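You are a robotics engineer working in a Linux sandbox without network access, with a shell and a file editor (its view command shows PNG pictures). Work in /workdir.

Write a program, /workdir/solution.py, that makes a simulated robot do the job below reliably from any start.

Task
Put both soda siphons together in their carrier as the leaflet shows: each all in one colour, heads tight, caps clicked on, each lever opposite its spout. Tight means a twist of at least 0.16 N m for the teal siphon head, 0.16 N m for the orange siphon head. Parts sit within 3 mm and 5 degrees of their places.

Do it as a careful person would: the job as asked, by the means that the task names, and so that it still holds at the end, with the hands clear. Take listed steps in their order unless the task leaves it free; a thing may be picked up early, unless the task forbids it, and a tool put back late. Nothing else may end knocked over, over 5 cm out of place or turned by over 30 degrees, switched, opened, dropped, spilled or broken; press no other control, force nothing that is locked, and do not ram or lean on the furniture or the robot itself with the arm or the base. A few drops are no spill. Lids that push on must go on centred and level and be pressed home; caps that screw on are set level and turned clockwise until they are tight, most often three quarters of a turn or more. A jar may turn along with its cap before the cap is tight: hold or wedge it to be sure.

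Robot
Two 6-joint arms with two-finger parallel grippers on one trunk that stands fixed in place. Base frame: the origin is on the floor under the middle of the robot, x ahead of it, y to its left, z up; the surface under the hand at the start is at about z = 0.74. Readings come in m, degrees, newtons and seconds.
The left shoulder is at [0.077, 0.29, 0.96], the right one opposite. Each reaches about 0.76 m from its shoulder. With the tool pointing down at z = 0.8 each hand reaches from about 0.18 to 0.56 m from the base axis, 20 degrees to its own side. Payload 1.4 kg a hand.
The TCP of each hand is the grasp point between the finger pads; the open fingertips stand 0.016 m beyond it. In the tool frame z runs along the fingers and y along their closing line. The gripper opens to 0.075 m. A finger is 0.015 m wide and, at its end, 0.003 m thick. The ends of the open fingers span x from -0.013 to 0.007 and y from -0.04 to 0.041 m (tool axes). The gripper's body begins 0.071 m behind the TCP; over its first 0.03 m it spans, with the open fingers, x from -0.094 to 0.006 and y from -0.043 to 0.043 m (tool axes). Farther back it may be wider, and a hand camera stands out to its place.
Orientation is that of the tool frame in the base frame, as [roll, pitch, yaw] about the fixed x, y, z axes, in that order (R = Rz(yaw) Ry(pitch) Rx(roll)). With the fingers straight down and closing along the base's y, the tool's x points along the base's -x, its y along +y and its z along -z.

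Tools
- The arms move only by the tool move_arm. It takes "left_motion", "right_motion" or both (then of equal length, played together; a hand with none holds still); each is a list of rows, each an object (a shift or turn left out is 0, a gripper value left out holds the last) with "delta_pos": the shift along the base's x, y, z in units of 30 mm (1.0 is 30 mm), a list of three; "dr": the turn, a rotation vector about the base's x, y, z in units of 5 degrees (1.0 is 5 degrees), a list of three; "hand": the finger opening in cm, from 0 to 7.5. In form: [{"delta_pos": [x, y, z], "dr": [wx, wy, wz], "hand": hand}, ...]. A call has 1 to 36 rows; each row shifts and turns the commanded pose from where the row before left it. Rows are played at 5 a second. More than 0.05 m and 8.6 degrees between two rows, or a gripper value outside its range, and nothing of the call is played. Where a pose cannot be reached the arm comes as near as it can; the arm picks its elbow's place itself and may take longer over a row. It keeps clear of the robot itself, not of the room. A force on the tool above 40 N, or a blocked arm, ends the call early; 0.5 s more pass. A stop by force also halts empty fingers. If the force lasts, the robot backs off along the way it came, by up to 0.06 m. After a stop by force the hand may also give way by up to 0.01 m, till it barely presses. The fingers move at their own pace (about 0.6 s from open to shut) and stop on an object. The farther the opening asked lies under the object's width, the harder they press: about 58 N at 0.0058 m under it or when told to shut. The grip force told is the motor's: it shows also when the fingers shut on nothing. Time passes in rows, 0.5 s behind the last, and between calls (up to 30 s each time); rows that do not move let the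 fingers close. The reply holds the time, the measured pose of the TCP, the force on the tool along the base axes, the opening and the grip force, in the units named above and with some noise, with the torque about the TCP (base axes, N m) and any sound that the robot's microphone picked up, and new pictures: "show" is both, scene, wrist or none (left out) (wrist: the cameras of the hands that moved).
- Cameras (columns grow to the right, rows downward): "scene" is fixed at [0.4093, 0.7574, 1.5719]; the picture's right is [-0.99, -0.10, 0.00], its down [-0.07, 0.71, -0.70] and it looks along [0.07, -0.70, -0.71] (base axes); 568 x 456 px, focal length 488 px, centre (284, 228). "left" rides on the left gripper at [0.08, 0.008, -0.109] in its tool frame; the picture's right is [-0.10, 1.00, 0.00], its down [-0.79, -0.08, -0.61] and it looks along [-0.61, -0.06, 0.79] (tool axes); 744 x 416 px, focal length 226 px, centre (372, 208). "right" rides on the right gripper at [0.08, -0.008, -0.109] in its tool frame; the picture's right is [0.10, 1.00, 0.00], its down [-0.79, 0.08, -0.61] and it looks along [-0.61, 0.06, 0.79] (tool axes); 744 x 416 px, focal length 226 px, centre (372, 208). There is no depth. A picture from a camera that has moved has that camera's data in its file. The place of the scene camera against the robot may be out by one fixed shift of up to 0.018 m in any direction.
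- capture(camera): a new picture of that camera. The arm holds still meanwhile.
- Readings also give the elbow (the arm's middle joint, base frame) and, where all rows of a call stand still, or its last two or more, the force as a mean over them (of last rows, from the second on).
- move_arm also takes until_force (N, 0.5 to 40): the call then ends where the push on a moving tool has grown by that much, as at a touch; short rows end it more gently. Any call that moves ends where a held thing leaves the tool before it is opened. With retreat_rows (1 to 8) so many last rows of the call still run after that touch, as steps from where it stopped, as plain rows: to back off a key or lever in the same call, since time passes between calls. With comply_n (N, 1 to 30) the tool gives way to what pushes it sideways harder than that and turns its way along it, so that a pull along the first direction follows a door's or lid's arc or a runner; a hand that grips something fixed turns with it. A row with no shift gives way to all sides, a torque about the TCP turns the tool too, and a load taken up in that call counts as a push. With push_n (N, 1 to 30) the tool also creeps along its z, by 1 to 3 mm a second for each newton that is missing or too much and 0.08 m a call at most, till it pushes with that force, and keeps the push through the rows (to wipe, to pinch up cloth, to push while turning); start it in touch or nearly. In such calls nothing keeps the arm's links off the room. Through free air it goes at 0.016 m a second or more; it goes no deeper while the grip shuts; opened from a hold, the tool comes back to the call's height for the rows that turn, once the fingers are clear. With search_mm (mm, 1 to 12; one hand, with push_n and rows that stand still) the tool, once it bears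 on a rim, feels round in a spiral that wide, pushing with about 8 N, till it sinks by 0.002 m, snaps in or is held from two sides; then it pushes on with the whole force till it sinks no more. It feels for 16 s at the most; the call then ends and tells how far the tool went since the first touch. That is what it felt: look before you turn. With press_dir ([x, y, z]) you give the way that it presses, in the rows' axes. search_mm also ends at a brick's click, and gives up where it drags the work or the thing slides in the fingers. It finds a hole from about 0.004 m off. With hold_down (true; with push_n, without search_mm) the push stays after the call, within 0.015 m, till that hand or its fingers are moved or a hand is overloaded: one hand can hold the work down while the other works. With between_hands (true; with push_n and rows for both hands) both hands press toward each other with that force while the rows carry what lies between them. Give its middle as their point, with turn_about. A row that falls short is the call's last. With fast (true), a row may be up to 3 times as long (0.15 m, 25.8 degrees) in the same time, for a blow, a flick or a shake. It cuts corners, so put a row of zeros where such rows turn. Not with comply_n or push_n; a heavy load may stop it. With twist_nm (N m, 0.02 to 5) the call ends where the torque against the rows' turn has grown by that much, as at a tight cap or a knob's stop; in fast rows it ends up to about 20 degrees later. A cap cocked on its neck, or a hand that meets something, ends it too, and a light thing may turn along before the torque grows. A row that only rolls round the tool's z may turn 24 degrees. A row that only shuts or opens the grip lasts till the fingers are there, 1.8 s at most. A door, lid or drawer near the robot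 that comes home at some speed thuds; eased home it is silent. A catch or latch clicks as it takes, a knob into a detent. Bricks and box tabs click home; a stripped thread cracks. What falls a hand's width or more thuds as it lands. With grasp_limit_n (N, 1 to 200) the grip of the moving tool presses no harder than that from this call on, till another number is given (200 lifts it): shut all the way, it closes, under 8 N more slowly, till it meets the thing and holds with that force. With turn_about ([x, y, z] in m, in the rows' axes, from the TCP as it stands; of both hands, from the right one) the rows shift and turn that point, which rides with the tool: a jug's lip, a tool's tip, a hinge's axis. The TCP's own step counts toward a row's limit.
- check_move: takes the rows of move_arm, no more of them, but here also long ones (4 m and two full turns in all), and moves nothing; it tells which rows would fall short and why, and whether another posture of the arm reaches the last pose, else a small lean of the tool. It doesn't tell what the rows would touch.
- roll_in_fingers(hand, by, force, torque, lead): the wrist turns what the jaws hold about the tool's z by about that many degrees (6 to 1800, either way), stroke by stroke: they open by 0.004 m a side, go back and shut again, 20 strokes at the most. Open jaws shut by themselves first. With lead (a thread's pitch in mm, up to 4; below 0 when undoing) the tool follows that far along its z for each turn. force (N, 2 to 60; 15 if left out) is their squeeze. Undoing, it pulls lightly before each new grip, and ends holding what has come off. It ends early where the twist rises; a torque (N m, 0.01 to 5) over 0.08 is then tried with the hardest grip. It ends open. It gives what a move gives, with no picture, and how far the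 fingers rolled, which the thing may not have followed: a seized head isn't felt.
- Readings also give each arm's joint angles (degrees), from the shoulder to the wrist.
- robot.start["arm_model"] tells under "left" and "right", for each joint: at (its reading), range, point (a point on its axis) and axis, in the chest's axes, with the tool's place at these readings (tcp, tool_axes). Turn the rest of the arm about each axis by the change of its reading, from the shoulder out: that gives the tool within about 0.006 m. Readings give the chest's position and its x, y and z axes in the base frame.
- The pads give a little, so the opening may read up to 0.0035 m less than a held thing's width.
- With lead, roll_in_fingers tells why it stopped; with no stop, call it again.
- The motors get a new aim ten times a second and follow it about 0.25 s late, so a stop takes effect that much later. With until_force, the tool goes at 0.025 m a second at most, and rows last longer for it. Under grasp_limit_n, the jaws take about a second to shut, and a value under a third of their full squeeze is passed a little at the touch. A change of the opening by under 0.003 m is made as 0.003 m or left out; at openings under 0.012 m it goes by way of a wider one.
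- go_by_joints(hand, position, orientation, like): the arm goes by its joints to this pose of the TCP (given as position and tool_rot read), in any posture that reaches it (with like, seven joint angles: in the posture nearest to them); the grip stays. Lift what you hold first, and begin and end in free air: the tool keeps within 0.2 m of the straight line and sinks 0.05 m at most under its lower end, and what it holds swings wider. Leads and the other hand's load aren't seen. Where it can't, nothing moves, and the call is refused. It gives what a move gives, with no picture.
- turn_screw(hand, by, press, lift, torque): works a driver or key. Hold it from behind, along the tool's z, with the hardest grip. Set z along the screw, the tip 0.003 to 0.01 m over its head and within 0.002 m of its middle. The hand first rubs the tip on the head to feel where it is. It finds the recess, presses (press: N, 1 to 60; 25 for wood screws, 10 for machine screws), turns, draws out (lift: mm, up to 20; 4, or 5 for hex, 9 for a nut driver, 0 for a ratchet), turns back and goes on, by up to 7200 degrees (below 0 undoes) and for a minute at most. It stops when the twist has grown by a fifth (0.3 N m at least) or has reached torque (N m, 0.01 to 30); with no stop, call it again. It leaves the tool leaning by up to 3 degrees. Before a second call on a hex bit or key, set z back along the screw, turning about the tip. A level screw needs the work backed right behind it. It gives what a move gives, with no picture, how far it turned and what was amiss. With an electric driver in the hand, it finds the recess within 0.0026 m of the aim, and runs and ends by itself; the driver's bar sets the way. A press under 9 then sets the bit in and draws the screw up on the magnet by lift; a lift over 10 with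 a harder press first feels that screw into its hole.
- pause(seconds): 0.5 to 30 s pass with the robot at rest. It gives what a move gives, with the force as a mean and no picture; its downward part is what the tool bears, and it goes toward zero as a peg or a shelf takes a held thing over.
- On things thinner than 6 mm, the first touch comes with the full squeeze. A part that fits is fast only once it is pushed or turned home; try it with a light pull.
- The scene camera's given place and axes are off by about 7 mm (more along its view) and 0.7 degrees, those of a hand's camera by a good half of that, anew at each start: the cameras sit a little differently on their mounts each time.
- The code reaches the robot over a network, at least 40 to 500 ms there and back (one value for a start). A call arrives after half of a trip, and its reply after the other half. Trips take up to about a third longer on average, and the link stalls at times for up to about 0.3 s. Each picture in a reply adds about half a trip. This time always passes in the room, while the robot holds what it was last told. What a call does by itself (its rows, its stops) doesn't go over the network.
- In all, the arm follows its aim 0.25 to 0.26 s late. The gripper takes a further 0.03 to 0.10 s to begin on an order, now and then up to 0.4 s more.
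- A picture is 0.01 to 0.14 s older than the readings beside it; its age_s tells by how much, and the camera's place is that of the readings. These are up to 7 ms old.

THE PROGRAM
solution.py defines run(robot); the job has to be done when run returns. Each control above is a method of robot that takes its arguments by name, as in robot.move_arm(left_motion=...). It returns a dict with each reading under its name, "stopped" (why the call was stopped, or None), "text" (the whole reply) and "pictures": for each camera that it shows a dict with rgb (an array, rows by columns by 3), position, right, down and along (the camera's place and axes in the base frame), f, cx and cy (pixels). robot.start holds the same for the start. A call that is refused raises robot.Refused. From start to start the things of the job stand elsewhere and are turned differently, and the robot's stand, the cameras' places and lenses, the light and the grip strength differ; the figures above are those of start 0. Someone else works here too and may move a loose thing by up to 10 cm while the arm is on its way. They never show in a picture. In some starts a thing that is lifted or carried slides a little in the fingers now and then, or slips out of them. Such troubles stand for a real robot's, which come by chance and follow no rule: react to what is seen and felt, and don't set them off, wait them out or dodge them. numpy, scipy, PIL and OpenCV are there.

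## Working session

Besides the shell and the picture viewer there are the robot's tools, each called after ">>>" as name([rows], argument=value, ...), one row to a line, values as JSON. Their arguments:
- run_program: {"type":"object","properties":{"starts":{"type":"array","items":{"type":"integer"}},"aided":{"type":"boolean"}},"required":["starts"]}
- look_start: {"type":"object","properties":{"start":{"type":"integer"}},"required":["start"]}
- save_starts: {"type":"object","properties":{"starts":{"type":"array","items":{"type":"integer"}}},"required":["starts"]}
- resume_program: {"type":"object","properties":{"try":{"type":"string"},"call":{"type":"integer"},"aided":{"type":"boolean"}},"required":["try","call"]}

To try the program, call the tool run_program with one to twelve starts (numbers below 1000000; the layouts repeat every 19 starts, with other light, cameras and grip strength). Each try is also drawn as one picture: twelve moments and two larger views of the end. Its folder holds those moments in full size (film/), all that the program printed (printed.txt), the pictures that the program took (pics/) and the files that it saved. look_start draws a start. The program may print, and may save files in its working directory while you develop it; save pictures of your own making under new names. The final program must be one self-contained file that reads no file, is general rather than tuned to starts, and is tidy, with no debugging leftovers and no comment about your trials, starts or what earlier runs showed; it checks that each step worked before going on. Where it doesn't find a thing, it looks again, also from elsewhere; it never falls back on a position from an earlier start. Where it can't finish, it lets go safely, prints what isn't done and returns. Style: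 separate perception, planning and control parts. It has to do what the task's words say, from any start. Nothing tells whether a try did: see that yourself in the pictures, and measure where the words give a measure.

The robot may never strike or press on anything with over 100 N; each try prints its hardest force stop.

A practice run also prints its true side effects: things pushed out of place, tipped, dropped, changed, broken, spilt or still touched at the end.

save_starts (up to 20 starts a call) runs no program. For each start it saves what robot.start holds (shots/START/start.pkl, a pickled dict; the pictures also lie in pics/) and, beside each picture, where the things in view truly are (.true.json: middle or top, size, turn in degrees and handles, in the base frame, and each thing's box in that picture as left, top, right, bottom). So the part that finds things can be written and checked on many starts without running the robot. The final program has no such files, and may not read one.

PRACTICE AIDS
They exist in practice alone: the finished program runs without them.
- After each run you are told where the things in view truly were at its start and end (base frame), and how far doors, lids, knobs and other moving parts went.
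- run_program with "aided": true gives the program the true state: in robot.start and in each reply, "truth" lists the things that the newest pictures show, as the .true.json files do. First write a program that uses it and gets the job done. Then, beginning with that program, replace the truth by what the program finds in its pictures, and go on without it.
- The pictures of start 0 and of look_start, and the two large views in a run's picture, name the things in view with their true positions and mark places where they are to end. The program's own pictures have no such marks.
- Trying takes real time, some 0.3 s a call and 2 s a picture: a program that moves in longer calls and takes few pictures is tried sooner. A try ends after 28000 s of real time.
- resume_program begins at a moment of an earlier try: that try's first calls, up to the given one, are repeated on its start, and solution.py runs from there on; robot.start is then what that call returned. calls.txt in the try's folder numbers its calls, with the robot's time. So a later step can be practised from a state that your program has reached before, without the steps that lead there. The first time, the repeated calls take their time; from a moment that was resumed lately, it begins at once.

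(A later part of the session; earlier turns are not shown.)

```bash
cd /workdir && ls && wc -l src/*.py && cat src/job.py
```

```text
__pycache__
a.txt
b.txt
build.py
dev.json
dev.py
e1.py
e10.py
e11.py
e12.py
e13.py
e14.py
e2.py
e3.py
e4.py
e5.py
e6.py
e7.py
e8.py
e9.py
ed1.py
ed10.py
ed11.py
ed12.py
ed13.py
ed14.py
ed15.py
ed16.py
ed17.py
ed18.py
ed19.py
ed2.py
ed20.py
ed21.py
ed22.py
ed23.py
ed24.py
ed25.py
ed26.py
ed26b.py
ed27.py
ed28.py
ed3.py
ed4.py
ed5.py
ed6.py
ed7.py
ed8.py
ed9.py
fitshape.py
g.py
l.py
lint.py
log.pkl
log.txt
mont.py
old
pics
ps.log
pulses.pkl
refit.py
reg.py
runs
shots
solution.py
src
start0
sub.py
t1.py
t10.py
t11.py
t12.py
t13.py
t14.py
t15.py
t16.py
t17.py
t18.py
t19.py
t2.py
t20.py
t21.py
t22.py
t23.py
t24.py
t25.py
t26.py
t27.py
t28.py
t29.py
t3.py
t30.py
t31.py
t32.py
t33.py
t34.py
t35.py
t36.py
t37.py
t38.py
t39.py
t4.py
t40.py
t41.py
t42.py
t43.py
t44.py
t45.py
t46.py
t47.py
t48.py
t49.py
t5.py
t50.py
t51.py
t52.py
t53.py
t54.py
t55.py
t56.py
t57.py
t58.py
t59.py
t6.py
t60.py
t61.py
t62.py
t63.py
t64.py
t65.py
t66.py
t67.py
t68.py
t69.py
t7.py
t70.py
t71.py
t72.py
t73.py
t74.py
t75.py
t76.py
t77.py
t78.py
t79.py
t8.py
t80.py
t81.py
t82.py
t83.py
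t84.py
t85.py
t86.py
t87.py
t88.py
t89.py
t9.py
t90.py
v
v.py
views0.pkl
   208 src/control.py
   184 src/debug.py
   218 src/find.py
   185 src/geometry.py
   697 src/job.py
    69 src/parts.py
   459 src/plan.py
   139 src/shapes.py
   185 src/view.py
   453 src/world.py
  2797 total
# ======================================================================================
# Control: moving through free air and looking about
# ======================================================================================

# Tool poses of the left hand that overlook the table from a safe height: x, y, bearing, tilt, roll.
LOOKOUTS = [(0.35, 0.25, -10, 6, 70), (0.37, 0.12, -30, 8, -15), (0.48, 0.14, -10, 30, 10), (0.48, 0.4, -5, 30, -20), (0.34, 0.35, 15, 6, -60)]


class Scout:
    """Both arms and all cameras, working on the estimate of the world."""

    def __init__(self, robot):
        self.robot, self.world = robot, World(robot.start)
        self.arms = {hand: Arm(robot, self.world, hand) for hand in self.world.hands.values()}

    def go(self, hand, goal, gap=None):
        """Takes a hand to a posture if there is a free way."""
        route = find_route(self.world, hand, goal, max(hand.gap, gap or 0))
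        if route is not None and (gap is not None or span(hand.reading, goal) > 0.02):
            self.arms[hand].follow_route(route, gap)
        return route is not None

    def park(self, hand):
        return self.go(hand, parking_posture(self.world, hand))

    def travel(self, hand, postures, gap=None):
        """Takes a hand to the first of these postures; the other hand makes way for all of them."""
        other, widest = self.world.other(hand), max(hand.gap, gap or 0)
        if not np.isfinite(postures).all():
            return False
        crowded = min(clearance(hand, postures, widest, other.bodies()) - clearance(hand, postures, widest, [])) < -0.01
        return not crowded and self.go(hand, postures[0], gap) or self.park(other) and self.go(hand, postures[0], gap)

    def watch(self, hand, points, **wishes):
        """Takes a hand's camera to where it sees the points."""
        goal = find_viewpoint(self.world, hand, points, **wishes)
        return goal is not None and self.go(hand, goal)

    def look(self, name, with_fingers=False):
        picture = self.robot.capture(camera=name)['pictures'][name]
        return self.world.take_in(self.world.view_of(name, picture), with_fingers)

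    def find(self, things, views, near=None):
        """Seeks in so many of the latest views those of the things that are unknown or were missed.

        Returns the points where one of them may be, though the views don't settle it.
        """
        world = self.world
        finder, new, hints = Finder(world, world.views[-views:]), [], []
        for thing in [thing for thing in things if thing.missed or not thing.found]:
            hints += finder.find(thing, near)
            new += [thing] * thing.found
        for tube in world.tubes:
            if world.stand in new and not tube.found and not tube.upset:
                tube.reset(world.stand.T @ tube.berths[0][1], six((0.3 * MM, 0.3 * MM, 0), (DEG, DEG, 0)), Thing.SNUG, world.stand)
        for rider in [thing for thing in world.known() if any(support in new for support in thing.supports())]:
            rider.missed = False
        for view in finder.views if new else []:
            world.fit(view, new)
        return hints

    def tour(self, hand, wanted, scatter=0.0):
        """Looks over the hand's half of the table, seeking the wanted things in each picture."""
        sign = 1 if hand.side == 'left' else -1
        for k, lookout in enumerate(LOOKOUTS):
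            x, y, bearing, tilt, roll = self.world.chance.normal(lookout, scatter * np.array([0.03, 0.06, 15, 6, 15]))
            goal = hand.readings_for(tool_pose((x, sign * y, 0.99 + 0.03 * scatter), sign * bearing * DEG, tilt * DEG, sign * roll * DEG))
            if (np.isfinite(strain(goal)) and clearance(hand, goal[None], 0.075, obstacles_for(self.world, hand))[0] > 0.015
                    and self.travel(hand, goal[None], (0.075, 0.03)[k % 2])):
                self.look(hand.side, with_fingers=not scatter)
                for hint in self.find(wanted, 3)[:scatter > 0]:
                    self.glance(hint, nearest=0.22, least_drop=40 * DEG)
                    self.find(wanted, 2)
                if not scatter:
                    self.world.table_edge = Finder(self.world, self.world.views).table_edge() or self.world.table_edge
                elif all(thing.found for thing in wanted):
                    return
        self.park(hand)

    def survey(self):
        """Finds the big things first and learns the arms' errors from them, then finds the small ones."""
        world = self.world
        big = [world.carrier, *world.bottles, world.stand]
        for name in ('scene', *world.hands):
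            self.look(name, with_fingers=True)
            world.table_edge = Finder(world, world.views).table_edge() or world.table_edge
            self.find(big, 3)
        for hand in self.arms:
            self.tour(hand, big)
        self.look('scene')
        self.find(big, World.MEMORY)
        world.go_over()
        world.leaflet.reset(Finder(world, world.views).leaflet_pose(), np.zeros(6), Thing.SLIDES)
        wanted = [thing for thing in world.things if thing.kind != 'tube']
        self.find(wanted, World.MEMORY)
        for hand in self.arms:
            if not all(thing.found for thing in wanted):
                self.tour(hand, wanted, scatter=1.0)

    def empty_hands(self, point):
        """The hands that hold nothing, the one whose arm stands nearer to a point first."""
        return sorted((hand for hand in self.arms if self.world.load_of(hand) is None), key=lambda hand: norm(point - hand.foot.T[:3, 3]))

    def glance(self, point, **wishes):
        """Looks at a point from somewhere new, with an empty hand's camera if one can get there."""
        for hand in self.empty_hands(point):
            if self.watch(hand, np.array([point]), varied=True, **wishes):
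                return self.look(hand.side)
        return self.look('scene')

    def check_spin(self, thing, views, least=0.0):
        """Turns a head or cap to where its spout or lever shows in the latest views, if it is off by `least` or more.

        Views from its side tell little and are left out. Returns whether the others show it clearly.
        """
        telling = [view for view in self.world.views[-views:] if abs(unit(view.camera.T[:3, 3] - thing.middle) @ thing.T[:3, 1]) < 0.75]
        error, clear = Finder(self.world, telling).spin_error(thing)
        thing.put(thing.T @ turn('z', error * (abs(error) >= least)), thing.parent)
        return clear

    def read_spin(self, thing):
        self.look('scene')
        for views in (2, 3, 4):
            self.glance(carry(thing.T, thing.shape.solids[-1].skin.mean(0)), least_drop=50 * DEG)
            if self.check_spin(thing, views):
                break

    def shows_in(self, part, support, seat, cameras):
        """Whether a part can be seen at about a seat in its support."""
        top = carry(seat, part.shape.skin.max(0) * UP)
        part.reset(seat, np.zeros(6), Thing.LOOSE, support)
        part.loosen(six((0.7 * MM, 0.7 * MM, 1.5 * MM), DEG), pose(top))
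        sightings = [self.look(name).get(part) for name in cameras]
        for _ in range(2):
            if not any(sighting and sighting.proves for sighting in sightings):
                sightings.append(self.glance(top).get(part))
        part.missed = not any(sighting and sighting.proves for sighting in sightings)
        return not part.missed

    def search(self, thing):
        """Seeks a thing that is unknown or was missed: in the holes nearby, around its last place, then all over the table."""
        world, last, hints = self.world, thing.middle, []
        for support, place in [(thing.parent, inverse(thing.parent.T) @ thing.T)] if thing.supports() else thing.berths:
            if support in world.known() and norm((support.T @ place)[:2, 3] - last[:2]) < 0.06:
                if self.shows_in(thing, support, support.T @ place, ()):
                    return None if thing.kind in ROUND else self.read_spin(thing)
                thing.lose()
        for name in ('scene', *world.hands):
            self.look(name)
        for looks in range(3, 8) if thing.found or thing.upset else ():
            if looks > 3:
                self.glance(hints[0] if hints and looks % 2 else last, nearest=0.25, least_drop=40 * DEG)
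            hints = self.find([thing], looks, near=(last, 0.14 + 0.04 * (looks - 3)))
            if thing.found:
                break
            thing.upset = True
        for hand in self.empty_hands(last) * 2:
            if not thing.found:
                self.tour(hand, [thing], scatter=1.0)
        if not thing.found:
            raise Setback(f'the {thing.name} is nowhere to be seen')
        thing.upset = True

    def review(self, things):
        """Searches for those of the things that are in doubt, each after what it stands on."""
        for thing in things:
            for each in (*thing.supports()[::-1], thing):
                if (each.missed or not each.found) and each.parent not in self.arms:
                    self.search(each)


# ======================================================================================
# Control: taking things and putting them down
# ======================================================================================

# For each kind of part: the grip's force in N, how much that may squash it, and how high it is lifted.
HANDLING = {'bottle': (40, 5 * MM, 0.063), 'seal': (1.5, 9 * MM, 0.04), 'tube': (20, 5 * MM, 0.075),
            'head': (40, 5 * MM, 0.045), 'pin': (25, 5 * MM, 0.04), 'cap': (25, 5 * MM, 0.04)}


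class Handler(Scout):
    """Moves loose parts."""

    def hover(self, hand, tool, rise, gap=None):
        """Takes a hand to straight above a pose."""
        self.arms[hand].reset_command()
        if not self.travel(hand, hand.readings_for(shift(z=[rise, 0]) @ tool), gap):
            raise Setback(f'the {hand.name} finds no free way')
        self.arms[hand].clear_height = tool[2, 3] + rise

    def rise(self, hand):
        """Lifts a hand straight up from among the things, as far as it reaches. An empty finger that snags is drawn back first."""
        arm = self.arms[hand]
        heights = np.linspace(arm.clear_height - hand.T[2, 3], 0, 12)
        reached = np.isfinite(strain(hand.readings_for(shift(z=heights) @ hand.T), DEG))
        if reached.any() and heights[reached][0] > 5 * MM:
            low, high = hand.T, shift(z=heights[reached][0]) @ hand.T
            arm.glide(high)
            if high[2, 3] - hand.T[2, 3] > 0.014 and not arm.shut:
                for tool in (shift(z=3 * MM) @ low, shift(z=3 * MM) @ low @ shift(z=-0.035), high @ shift(z=-0.035)):
                    arm.glide(tool)

    def check_sight(self, hand, *things):
        """Looks with a hand's camera, and makes sure that the things are still where they are believed."""
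        self.arms[hand].check_grip()
        for load in self.world.loads():
            load.shake(3 if load.missed else 0.3)
        self.look(hand.side)
        for thing in things:
            if thing.missed:
                raise Setback(f"the {thing.name} isn't where it was")

    def approach(self, part, leg):
        """Brings the fingers to a part. Returns False if it turns out to lie too far from where the leg was planned."""
        hand, arm = leg.hand, self.arms[leg.hand]
        grasp = inverse(part.T) @ leg.tool
        self.hover(hand, leg.tool, leg.rise, leg.gap)
        for thing in (part, *part.supports()):
            thing.shake()
        self.check_sight(hand, part, *part.supports())
        if (abs(mismatch(leg.tool, part.T @ grasp)) > six(0.01, 8 * DEG)).any():
            return False
        arm.trim(shift(z=leg.rise) @ part.T @ grasp, six((3 * MM, 3 * MM, 12 * MM), 4 * DEG), pulses=5)
        delicate = leg.makeshift or hand.reading[2] < Arm.STRETCHED
        arm.glide(shift(z=0.012 if delicate else 0.005) @ part.T @ grasp)
        self.check_sight(hand)
        arm.trim(part.T @ grasp, six(MM, 2 * DEG))
        if delicate:
            part.shake()
            self.check_sight(hand, part)
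            arm.trim(part.T @ grasp, six(MM, 2.5 * DEG), pulses=6)
        return (abs(mismatch(hand.T, part.T @ grasp)) < six(4 * MM, 8 * DEG)).all()

    def take(self, part, leg):
        """Gets hold of a part and lifts it. The fingers centre it, and in a proper grasp they square it up."""
        hand, (force, squash, _) = leg.hand, HANDLING[part.kind]
        if not self.approach(part, leg):
            return self.rise(hand)
        for squeeze in ((7, 20) if part.kind == 'head' else (min(force, 7),)) if leg.makeshift else (force,):
            self.arms[hand].fingers(0, squeeze)
        if hand.gap < 2 * MM or not (leg.makeshift or -squash < hand.gap - leg.width < 2 * MM):
            part.lose()
            raise Setback(f'the fingers missed the {part.name}')
        held = inverse(hand.T) @ part.T
        if leg.makeshift:
            held = shift(y=-(held @ leg.grasp)[1, 3]) @ held
        else:
            nearest = held[:3, 3] - (held[:3, 3] @ held[:3, 2]) * held[:3, 2]
            squaring = np.cross(held[:3, 2], held[:3, 2] * (1, 0, 1))
            held = shift(y=-nearest[1]) @ about(nearest, displacement(six(0, squaring))) @ held
            if part.kind == 'cap' and leg.firm:
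                held = held @ turn('z', wrap((heading(held[1]) - FLATS[0]) * len(FLATS)) / len(FLATS))
        part.reset(hand.T @ held, np.zeros(6), Thing.IN_GRIP, hand)
        part.firm = leg.firm
        part.shake(3 if leg.makeshift else 1)
        if leg.makeshift:
< truncated lines 431-590 >
...M), (2.2 * DEG, 2.2 * DEG, 1.3 * DEG if part.kind == 'cap' else 5 * DEG))
        for looks in range(6):
            arc = joint_twists(hand.frames(hand.reading), joint.seat(joint.depth)[:3, 3])[:3, 1]
            start, axes = pose(-unit(arc) * 3.5 * MM) @ joint.tool(joint.depth), along(np.zeros(3), arc)[:3, :3]
            if looks and abs(arm.error(start, part.T[:3, 3], tolerance, axes)[0]).max() < 1.2 + 0.2 * looks:
                break
            arm.trim(start, tolerance, part.T[:3, 3], axes, pulses=14)
            self.look_at_joint(hand, joint, observer)
        kicks = arm.kicks
        for _ in range(8):
            left = joint.offset()[2] - (joint.depth - 0.005)
            if left < 0.7 * MM:
                break
            arm.pulse(np.eye(6)[1] * min(left, 0.003) / norm(arc))
        arm.kicks = kicks  # kicks that met the base teach nothing about the joints
        if joint.depth > 0.015 or part.kind == 'cap':
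            self.look_at_joint(hand, joint, observer)
        if joint.offset()[2] > joint.depth - (0.8 if part.kind == 'seal' else 2.5) * MM:
            raise Setback(f"the {part.name} doesn't go in")
        if abs(joint.offset()[5]) > 2.8 * DEG and part.kind == 'cap':
            raise Setback(f"the {part.name}'s lever isn't opposite the spout yet")

    def push_home(self, hand, joint, observer):
        """Lowers a part that has entered, and presses it where it needs that."""
        arm, kind = self.arms[hand], joint.part.kind
        if kind == 'cap':
            arm.fingers(0, 50)
            arm.heard = ''
            for force in (18, 22, 26):
                if 'snap' not in arm.heard:
                    arm.press(force)
            joint.clicked = 'snap' in arm.heard
        elif kind == 'head':
            arm.press(5)
        elif kind == 'tube':
            arm.glide(joint.tool(joint.depth - 0.022), step=0.005, free=False)
            self.look_at_joint(hand, joint, observer)
            if joint.offset()[2] > joint.depth - 0.012 or joint.part.lean > ASKEW:
                raise Setback(f'the {joint.part.name} sticks')
        for _ in range(2):
            if joint.offset()[2] > 2.5 * MM and kind not in ('cap', 'head'):
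                arm.glide(joint.tool(0), step=0.004 + 0.03 * joint.offset()[2], free=False)
        self.check_sight(hand)
        if joint.offset()[2] > 6.5 * MM:
            raise Setback(f'the {joint.part.name} stops short of its seat')

    def confirm(self, joint, cameras):
        """Looks whether a part that is no longer held sits in its seat."""
        part, kind = joint.part, joint.part.kind
        top, seat = part.shape.skin.max(0) * UP, joint.seat()
        if self.shows_in(part, joint.base, seat @ turn('z', joint.offset()[5]), cameras):
            aside, height = norm((carry(part.T, top) - carry(joint.seat(), top))[:2]), joint.offset()[2]
            allowed = {'bottle': 5, 'cap': 1.5 if joint.clicked else 0.8}.get(kind, 2.5) * MM
            joint.confirmed = aside < 3 * MM and height < allowed and part.lean < 0.7 * ASKEW
        if joint.confirmed:
            part.play = Thing.LOOSE if kind == 'seal' else Thing.SNUG
            play = 1.0 if kind in ('bottle', 'head') else 0.3
            part.expect(joint.seat(), six((play * MM, play * MM, (1.3 if kind == 'head' else 0.3) * MM), (play * DEG, play * DEG, 1)), joint.base)
        return joint.confirmed

    def fit(self, joint):
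        """Brings a part to its base and puts it home."""
        part = joint.part
        joint.tries, joint.confirmed = joint.tries + 1, False
        self.review([joint.base, part])
        if part.parent is joint.base and self.confirm(joint, ()):
            return
        for load in self.world.loads():
            if load is not part or joint.tries % 3 == 0:
                self.put_aside(load)
        self.review([part])
        hand = self.bring(part, joint.goals, joint.rises)
        for thing in (joint.base, *joint.base.supports()):
            thing.shake()
        self.check_sight(hand, part, joint.base, *joint.base.supports())
        observer = self.call_observer(hand, joint)
        self.line_up(hand, joint, observer)
        self.enter(hand, joint, observer)
        self.push_home(hand, joint, observer)
        self.release(hand, part, joint.base, Thing.LOOSE)
        self.arms[hand].clear_height = hand.T[2, 3] + 0.04
        self.rise(hand)
        if not self.confirm(joint, [hand.side, observer]):
            raise Setback(f"the {part.name} doesn't sit in its place")
        if part.kind == 'cap' and self.check_spin(part, 2) and abs(joint.offset()[5]) > 5 * DEG:
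            print(f"Not done: the {part.name} has locked with its lever not quite opposite the spout")


# ======================================================================================
# The job: screwing a head on
# ======================================================================================

class Thread:
    """A head on its bottle, and what is known of the turning so far."""
    PITCH, FOOT, SEAT = 0.003, 0.154, 0.145

    def __init__(self, joint):
        self.joint, self.head, self.bottle = joint, joint.part, joint.base
        self.turned, self.free_torques, self.hard_strokes, self.hard_turn = 0.0, [], 0, 0.0
        self.faced = False

    def height(self):
        return (inverse(self.bottle.T) @ self.head.T)[2, 3]

    def tight(self):
        """The head is down on its seat, and has gone on resisting while the bottle was pressed into its pocket."""
        return self.hard_strokes >= 2 or self.hard_turn > 500 * DEG

    def advance(self, angle):
        """Moves the head's estimate by a clockwise turn."""
        sink = np.clip(self.PITCH * angle / (2 * math.pi), 0, max(self.height() - self.SEAT, 0))
        self.head.put(self.head.T @ turn('z', -angle) @ shift(z=-sink), self.bottle)
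        self.head.loosen(six((0.2 * MM, 0.2 * MM, 0.1 * MM + 0.6 * sink), 0.3 * DEG), self.head.T)
        self.bottle.loosen(six((0.7 * MM, 0.7 * MM, 0), (0.2 * DEG, 0.2 * DEG, 0)), self.bottle.T)
        self.bottle.parent.shake()
        self.turned += angle


class Step:
    def __init__(self, name, colour, done, action):
        self.name, self.colour, self.done, self.action, self.tries = name, colour, done, action, 0


def open_steps(steps):
    """The steps that aren't done, less those whose work a later step has already covered."""
    return [step for k, step in enumerate(steps) if not any(later.done() for later in steps[k:] if later.colour == step.colour)]


class Assembler(Fitter):
    """Takes the leaflet's steps in their order."""
    TRIES, PATIENCE = 8, 4000  # for each step, and seconds for the whole job

    def swing_to(self, sweep, bearing):
        """Takes the open fingers around the head to a bearing, and shuts them on it."""
        hand, arm, head = sweep.hand, self.arms[sweep.hand], sweep.head
        now = sweep.bearing()
        if norm(hand.T[:3, 3] - sweep.tool(now)[:3, 3]) > 0.012 or not sweep.last - 0.2 < now < sweep.first + 0.2:
            self.hover(hand, sweep.tool(bearing), 0.035, Sweep.OPEN + 0.01)
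            self.check_sight(hand, head)
            arm.trim(sweep.tool(bearing, 0.035), six((3 * MM, 3 * MM, 12 * MM), 4 * DEG), pulses=5)
            arm.glide(sweep.tool(bearing, 0.003))
        else:
            arm.reset_command()
            way = eased(3 + int(abs(bearing - now) / (6 * DEG)))
            arm.run(hand.readings_for(sweep.tool(now + (bearing - now) * way, 0.001 + 0.005 * np.sin(math.pi * way) ** 0.5)))
        self.check_sight(hand, head, head.parent)
        arm.trim(sweep.tool(bearing), six((1.5 * MM, 1.5 * MM, 1.2 * MM), (2.5 * DEG, 2.5 * DEG, 5 * DEG)))
        arm.fingers(0, 40)
        if not 22 * MM < hand.gap < 36 * MM:
            raise Setback(f'the fingers missed the {head.name}')

    def stroke(self, thread, sweep, angle, push, exactly=False):
        """Turns the head clockwise by an angle while pushing down. Returns the torque about the upright at the end."""
        hand, arm = sweep.hand, self.arms[sweep.hand]
        self.swing_to(sweep, (sweep.first + sweep.last + angle) / 2)
        start, way = sweep.bearing(), eased(4 + int(abs(angle) / (5 * DEG)))
        end = np.clip(start - angle, sweep.last - 2 * DEG, sweep.first + 2 * DEG)
        rows = np.arange(len(way))
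        pushes = np.minimum(push * np.minimum((rows + 1) / 4, 1), 10 + 2.5 * rows[::-1])
        try:
            torque = arm.bear_down(hand.readings_for(sweep.tool(start + (end - start) * way)), pushes)
            if exactly:
                arm.trim(sweep.tool(end), six(2 * MM, (2.5 * DEG, 2.5 * DEG, DEG)), pulses=5)
        finally:
            thread.advance(start - sweep.bearing())
        arm.fingers(Sweep.OPEN)
        return torque

    def sweep_for(self, thread):
        self.review([thread.head])
        sweep = find_sweep(self.world, thread.head)
        if sweep is None:
            raise Setback(f'no hand can turn the {thread.head.name}')
        other = self.world.other(sweep.hand)
        postures = sweep.hand.readings_for(sweep.tool(np.linspace(sweep.first, sweep.last, 9)))
        if clearance(sweep.hand, postures, Sweep.OPEN, other.bodies()).min() < 0.035:
            self.park(other)
        return sweep

    def tighten(self, thread):
        """Screws the head down stroke by stroke. Pushing down wedges the bottle against turning along."""
        sweep = self.sweep_for(thread)
        while not thread.tight():
            if thread.turned > 500 * DEG and thread.height() > thread.FOOT - 1.5 * MM:
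                thread.turned, thread.joint.confirmed = 0.0, False
                raise Setback(f"the {thread.head.name}'s thread doesn't take")
            if thread.turned > 2200 * DEG:
                raise Setback(f"the {thread.head.name} doesn't get tight")
            hard, before = thread.height() < thread.SEAT + 1.5 * MM or thread.turned > 1150 * DEG, thread.turned
            torque = self.stroke(thread, sweep, sweep.first - sweep.last, 20 if hard else 8)
            if not hard:
                thread.free_torques.append(torque)
            elif thread.height() < thread.SEAT + 1.2 * MM:
                thread.hard_turn += thread.turned - before
                thread.hard_strokes += torque > np.median(thread.free_torques or [0.1]) + 0.08
        thread.joint.place = shift(z=thread.SEAT)
        thread.head.expect(thread.joint.seat(), six(0.3 * MM, (0.3 * DEG, 0.3 * DEG, 1)), thread.bottle)

    def face_front(self, thread):
        """Turns the tight head on, with its bottle, till the spout points to the carrier's front."""
        head, carrier = thread.head, self.world.carrier
        for _ in range(4):
            for hand in self.arms:
                self.rise(hand)
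            self.read_spin(head)
            ahead = wrap(heading(head.T[:2, 0]) - heading(carrier.T[:2, 0] * -np.sign(carrier.T[0, 0])))
            if abs(ahead) < 3 * DEG:
                break
            angle, sweep = (ahead + 25 * DEG) % (2 * math.pi) - 25 * DEG, self.sweep_for(thread)
            for strokes in range(math.ceil(abs(angle) / (sweep.first - sweep.last)), 0, -1):
                before = thread.turned
                self.stroke(thread, sweep, angle / strokes, 2, exactly=strokes == 1)
                angle -= thread.turned - before
        thread.faced = True

    def clear_the_way(self):
        """Moves those parts elsewhere that the siphons would put out of reach once they stand in the carrier."""
        world = self.world
        siphons = [(part.shape, world.carrier.T @ shift(0, y, POCKET_FLOOR + z), 0) for y in (POCKET_Y, -POCKET_Y)
                   for part, z in ((world.bottles[0], 0), (world.heads[0], Thread.SEAT))]
        for part in (*world.seals, *world.heads, *world.pins, *world.caps):
            self.review([part])
            if part.parent is None and any_take(world, part, siphons) is None:
                self.take_anyhow(part)
            if part.parent in self.arms:
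                self.put_aside(part)

    def steps(self):
        """The leaflet's steps: what each is called, which siphon it is for, a test of whether it is done, and the action."""
        world = self.world
        seals, tubes, pins = (sorted(pair, key=lambda part: -part.T[1, 3]) for pair in (world.seals, world.tubes, world.pins))
        side = np.sign(world.carrier.T[1, 1])
        joints = ([Joint(bottle, world.carrier, shift(0, side * y, POCKET_FLOOR), 33, 63, 0.8) for bottle, y in zip(world.bottles, (POCKET_Y, -POCKET_Y))]
                  + [Joint(*pair, shift(z=0.148), 7, 35, 0.35) for pair in zip(seals, world.bottles)]
                  + [Joint(*pair, shift(z=0.033), 130, 155, 0.4) for pair in zip(tubes, world.bottles)]
                  + [Joint(*pair, shift(z=Thread.FOOT), 9, 50, 0.45) for pair in zip(world.heads, world.bottles)]
                  + [Joint(*pair, shift(z=0.036), 20, 45, 0.35) for pair in zip(pins, world.heads)]
                  + [Joint(*pair, shift(z=0.0463), 9.5, 45, 0.35) for pair in zip(world.caps, world.heads)])
        steps = []
        for k, joint in enumerate(joints):
            colour = world.bottles[k % 2].colour
            steps.append(Step(f'fitting the {joint.part.kind}', colour, joint.made, functools.partial(self.fit, joint)))
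            if joint.part.kind == 'head':
                thread = Thread(joint)
                steps += [Step('tightening the head', colour, thread.tight, functools.partial(self.tighten, thread)),
                          Step('turning the spout to the front', colour, lambda thread=thread: thread.faced, functools.partial(self.face_front, thread))]
        return steps

    def attempt(self, action, recovering):
        """Returns whether an action went through without a setback."""
        try:
            if recovering:
                self.recover()
            action()
            return True
        except (Setback, ValueError) as setback:
            print(f'Setback: {setback}')
            return False

    def leave(self):
        """Puts down what is still held, and takes the hands clear."""
        for hand in self.arms:
            self.rise(hand)
        for load in self.world.loads():
            self.put_aside(load)
        for hand in self.arms:
            self.park(hand)

    def work(self):
        went_well = any(self.attempt(self.survey, k > 0) for k in range(3))
        went_well = any(self.attempt(self.clear_the_way, k > 0 or not went_well) for k in range(3))
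        steps = self.steps()
        while (step := next(iter(open_steps(steps)), None)) and step.tries < self.TRIES and self.world.clock < self.PATIENCE:
            step.tries += 1
            went_well = self.attempt(step.action, not went_well)
        any(self.attempt(self.leave, k > 0 or not went_well) for k in range(3))
        for step in open_steps(steps):
            print(f'Not done: {step.name} of the {step.colour} siphon')


def run(robot):
    Assembler(robot).work()
```

```bash
cd /workdir && sed -n 222,400p src/job.py
```

```text
            return False
        arm.trim(shift(z=leg.rise) @ part.T @ grasp, six((3 * MM, 3 * MM, 12 * MM), 4 * DEG), pulses=5)
        delicate = leg.makeshift or hand.reading[2] < Arm.STRETCHED
        arm.glide(shift(z=0.012 if delicate else 0.005) @ part.T @ grasp)
        self.check_sight(hand)
        arm.trim(part.T @ grasp, six(MM, 2 * DEG))
        if delicate:
            part.shake()
            self.check_sight(hand, part)
            arm.trim(part.T @ grasp, six(MM, 2.5 * DEG), pulses=6)
        return (abs(mismatch(hand.T, part.T @ grasp)) < six(4 * MM, 8 * DEG)).all()

    def take(self, part, leg):
        """Gets hold of a part and lifts it. The fingers centre it, and in a proper grasp they square it up."""
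        hand, (force, squash, _) = leg.hand, HANDLING[part.kind]
        if not self.approach(part, leg):
            return self.rise(hand)
        for squeeze in ((7, 20) if part.kind == 'head' else (min(force, 7),)) if leg.makeshift else (force,):
            self.arms[hand].fingers(0, squeeze)
        if hand.gap < 2 * MM or not (leg.makeshift or -squash < hand.gap - leg.width < 2 * MM):
            part.lose()
            raise Setback(f'the fingers missed the {part.name}')
        held = inverse(hand.T) @ part.T
        if leg.makeshift:
            held = shift(y=-(held @ leg.grasp)[1, 3]) @ held
        else:
            nearest = held[:3, 3] - (held[:3, 3] @ held[:3, 2]) * held[:3, 2]
            squaring = np.cross(held[:3, 2], held[:3, 2] * (1, 0, 1))
            held = shift(y=-nearest[1]) @ about(nearest, displacement(six(0, squaring))) @ held
            if part.kind == 'cap' and leg.firm:
                held = held @ turn('z', wrap((heading(held[1]) - FLATS[0]) * len(FLATS)) / len(FLATS))
        part.reset(hand.T @ held, np.zeros(6), Thing.IN_GRIP, hand)
        part.firm = leg.firm
        part.shake(3 if leg.makeshift else 1)
        if leg.makeshift:
            self.draw_in(hand, part)
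        self.rise(hand)
        self.check_sight(hand, part)

    def draw_in(self, hand, part):
        """Draws a pinched part nearer, just above the table if there is room, so that it is easier to reach should it slip."""
        inward = unit((hand.foot.T[:3, 3] - part.middle) * (1, 1, 0))
        tools = pose(np.outer([0.01, 0.02, 0.03, 0.04], inward) + 0.007 * UP) @ hand.T
        obstacles = [(shape, T, margin + 0.008) for shape, T, margin in obstacles_for(self.world, hand)]
        if (clearance(hand, hand.readings_for(tools), hand.gap, obstacles, part) > 2 * MM).all():
            self.arms[hand].glide(tools[-1], free=False)

    def release(self, hand, part, support, play):
        part.attach(support, play)
        self.arms[hand].fingers(hand.gap + OPENING)

    def set_down(self, part, leg):
        """Puts a held part on the table; one that has shifted out of sight is let go a little higher."""
        hand, arm = leg.hand, self.arms[leg.hand]
        self.hover(hand, leg.tool, leg.rise)
        self.check_sight(hand)
        arm.glide(shift(z=7 * MM) @ leg.place @ inverse(part.T) @ hand.T, free=not part.missed)
        self.check_sight(hand)
        if not part.missed:
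            arm.trim(shift(z=MM) @ leg.place @ inverse(part.T) @ hand.T, six((5 * MM, 5 * MM, 1.2 * MM), (1.5 * DEG, 1.5 * DEG, 4 * DEG)), part.middle)
        drop = carry(leg.place, part.shape.solids[0].skin)[:, 2].min() - TABLE
        landing = pose((part.middle - carry(leg.place, part.shape.middle)) * (1, 1, 0) - drop * UP) @ leg.place
        self.release(hand, part, None, Thing.SLIDES)
        part.reset(landing, 2 * Thing.SLIDES + (abs(landing[2, 2]) < 0.5) * six(0.2 * MM, DEG), Thing.SLIDES)
        part.upset = True
        self.rise(hand)
        self.check_sight(hand, part)

    def put_aside(self, part):
        """Sets a held part down on a free spot of the table."""
        tables = table_poses(self.world, part)
        for drop in (0, 0.008, 0.02) if tables else ():
            leg = Transfer(self.world, part, shift(z=drop) @ np.concatenate(tables), (0, 0.045)).best_leg()
            if leg is not None:
                return self.set_down(part, leg)
        raise Setback(f'there is nowhere to put the {part.name} down')

    def take_anyhow(self, part):
        """Takes a part that lies awkwardly on the table, by whatever hold can be had."""
        leg = None if part.parent is not None else any_take(self.world, part)
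        if leg is None:
            part.missed = True
            raise Setback(f'no hand can get at the {part.name}')
        self.take(part, leg)

    def bring(self, part, goals, rises):
        """Gets hold of a part so that it can go to one of the goals, and hovers with it over that one."""
        for _ in range(10):
            held = part.parent in self.arms
            if part.kind == 'cap' and not held and abs(part.T[2, 2]) > 0.5:
                self.read_spin(part)
            leg = next_leg(self.world, part, goals(), rises())
            if leg is None:
                (self.put_aside if held else self.take_anyhow)(part)
            elif not held:
                self.take(part, leg)
            elif not leg.at_goal:
                self.set_down(part, leg)
            else:
                self.hover(leg.hand, leg.tool, leg.rise)
                return leg.hand
        raise Setback(f'there is no way to bring the {part.name} to its place')

    def recover(self):
        """After a setback, makes sure of what the hands still hold, and lifts them from among the things."""
        next(iter(self.arms.values())).wait(1.5)
        for hand, arm in self.arms.items():
            with contextlib.suppress(Setback):
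                arm.check_grip()
            if arm.shut and self.world.load_of(hand) is None:
                arm.fingers(max(arm.opening, hand.gap + 0.008))
            with contextlib.suppress(Setback):
                self.rise(hand)


# ======================================================================================
# The job: fitting a part to its base
# ======================================================================================

ASKEW = 12 * DEG


class Joint:
    """How a part sits on its base: where, how deep in, how high above that it is clear, and how nearly it must be aimed."""

    def __init__(self, part, base, place, depth, rise, aim):
        self.part, self.base, self.place = part, base, place
        self.depth, self.rise, self.aim = depth * MM, rise * MM, aim * MM
        self.confirmed, self.clicked, self.tries = False, False, 0
        part.berths.append((base, place))

    def made(self):
        part = self.part
        return self.confirmed and part.found and part.parent is self.base and not part.missed and part.lean < ASKEW

    def goals(self):
        return self.base.T @ self.place @ turn('z', SPINS[:1 if self.part.kind == 'cap' else None])

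    def rises(self):
        """How high the part must be lifted from where it is, and from how high it comes down on its base."""
        return self.rise if self.part.parent is self.base else HANDLING[self.part.kind][2], self.rise

    def seat(self, height=0.0):
        """The part's pose at a height above its home; all but caps may keep the turn that they have."""
        T = self.base.T @ self.place
        spin = 0 if self.part.kind == 'cap' else heading((inverse(T) @ self.part.T)[:2, 0])
        return T @ turn('z', spin) @ shift(z=height)

    def tool(self, height):
        """The pose of the hand that holds the part there."""
        return self.seat(height) @ inverse(self.part.T) @ self.part.parent.T

    def offset(self):
        """Where the part is, seen from its seat."""
        return mismatch(np.eye(4), inverse(self.seat()) @ self.part.T)


class Fitter(Handler):
    """Fits parts together."""

    def call_observer(self, hand, joint):
        """Brings the other hand's camera to see the joint from the side. Returns the name of the camera that watches."""
        other, seated = self.world.other(hand), hand.readings_for(joint.tool(0))
        points = carry(joint.seat(), np.outer([0.004, 0.008, 0.012], UP) + joint.depth * UP)
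        watched = self.watch(other, points, across=unit((points[0] - hand.camera.T[:3, 3]) * (1, 1, 0)),
                             also_clear=hand.bodies(seated) if np.isfinite(seated).all() else (), varied=joint.tries > 1)
        return other.side if watched else 'scene'

    def look_at_joint(self, hand, joint, observer):
        self.check_sight(hand, joint.part, joint.base)
        self.look(observer)
        if joint.part.missed and observer != 'scene':
            raise Setback(f'the {joint.part.name} has shifted in the fingers')
        if joint.part.kind == 'tube' and any(seal.parent is joint.base and seal.lean > ASKEW for seal in self.world.seals):
            raise Setback('the seal sits askew')
        if joint.part.kind == 'cap':
            self.check_spin(joint.base, 5)
            self.check_spin(joint.part, 2, least=8 * DEG)
```

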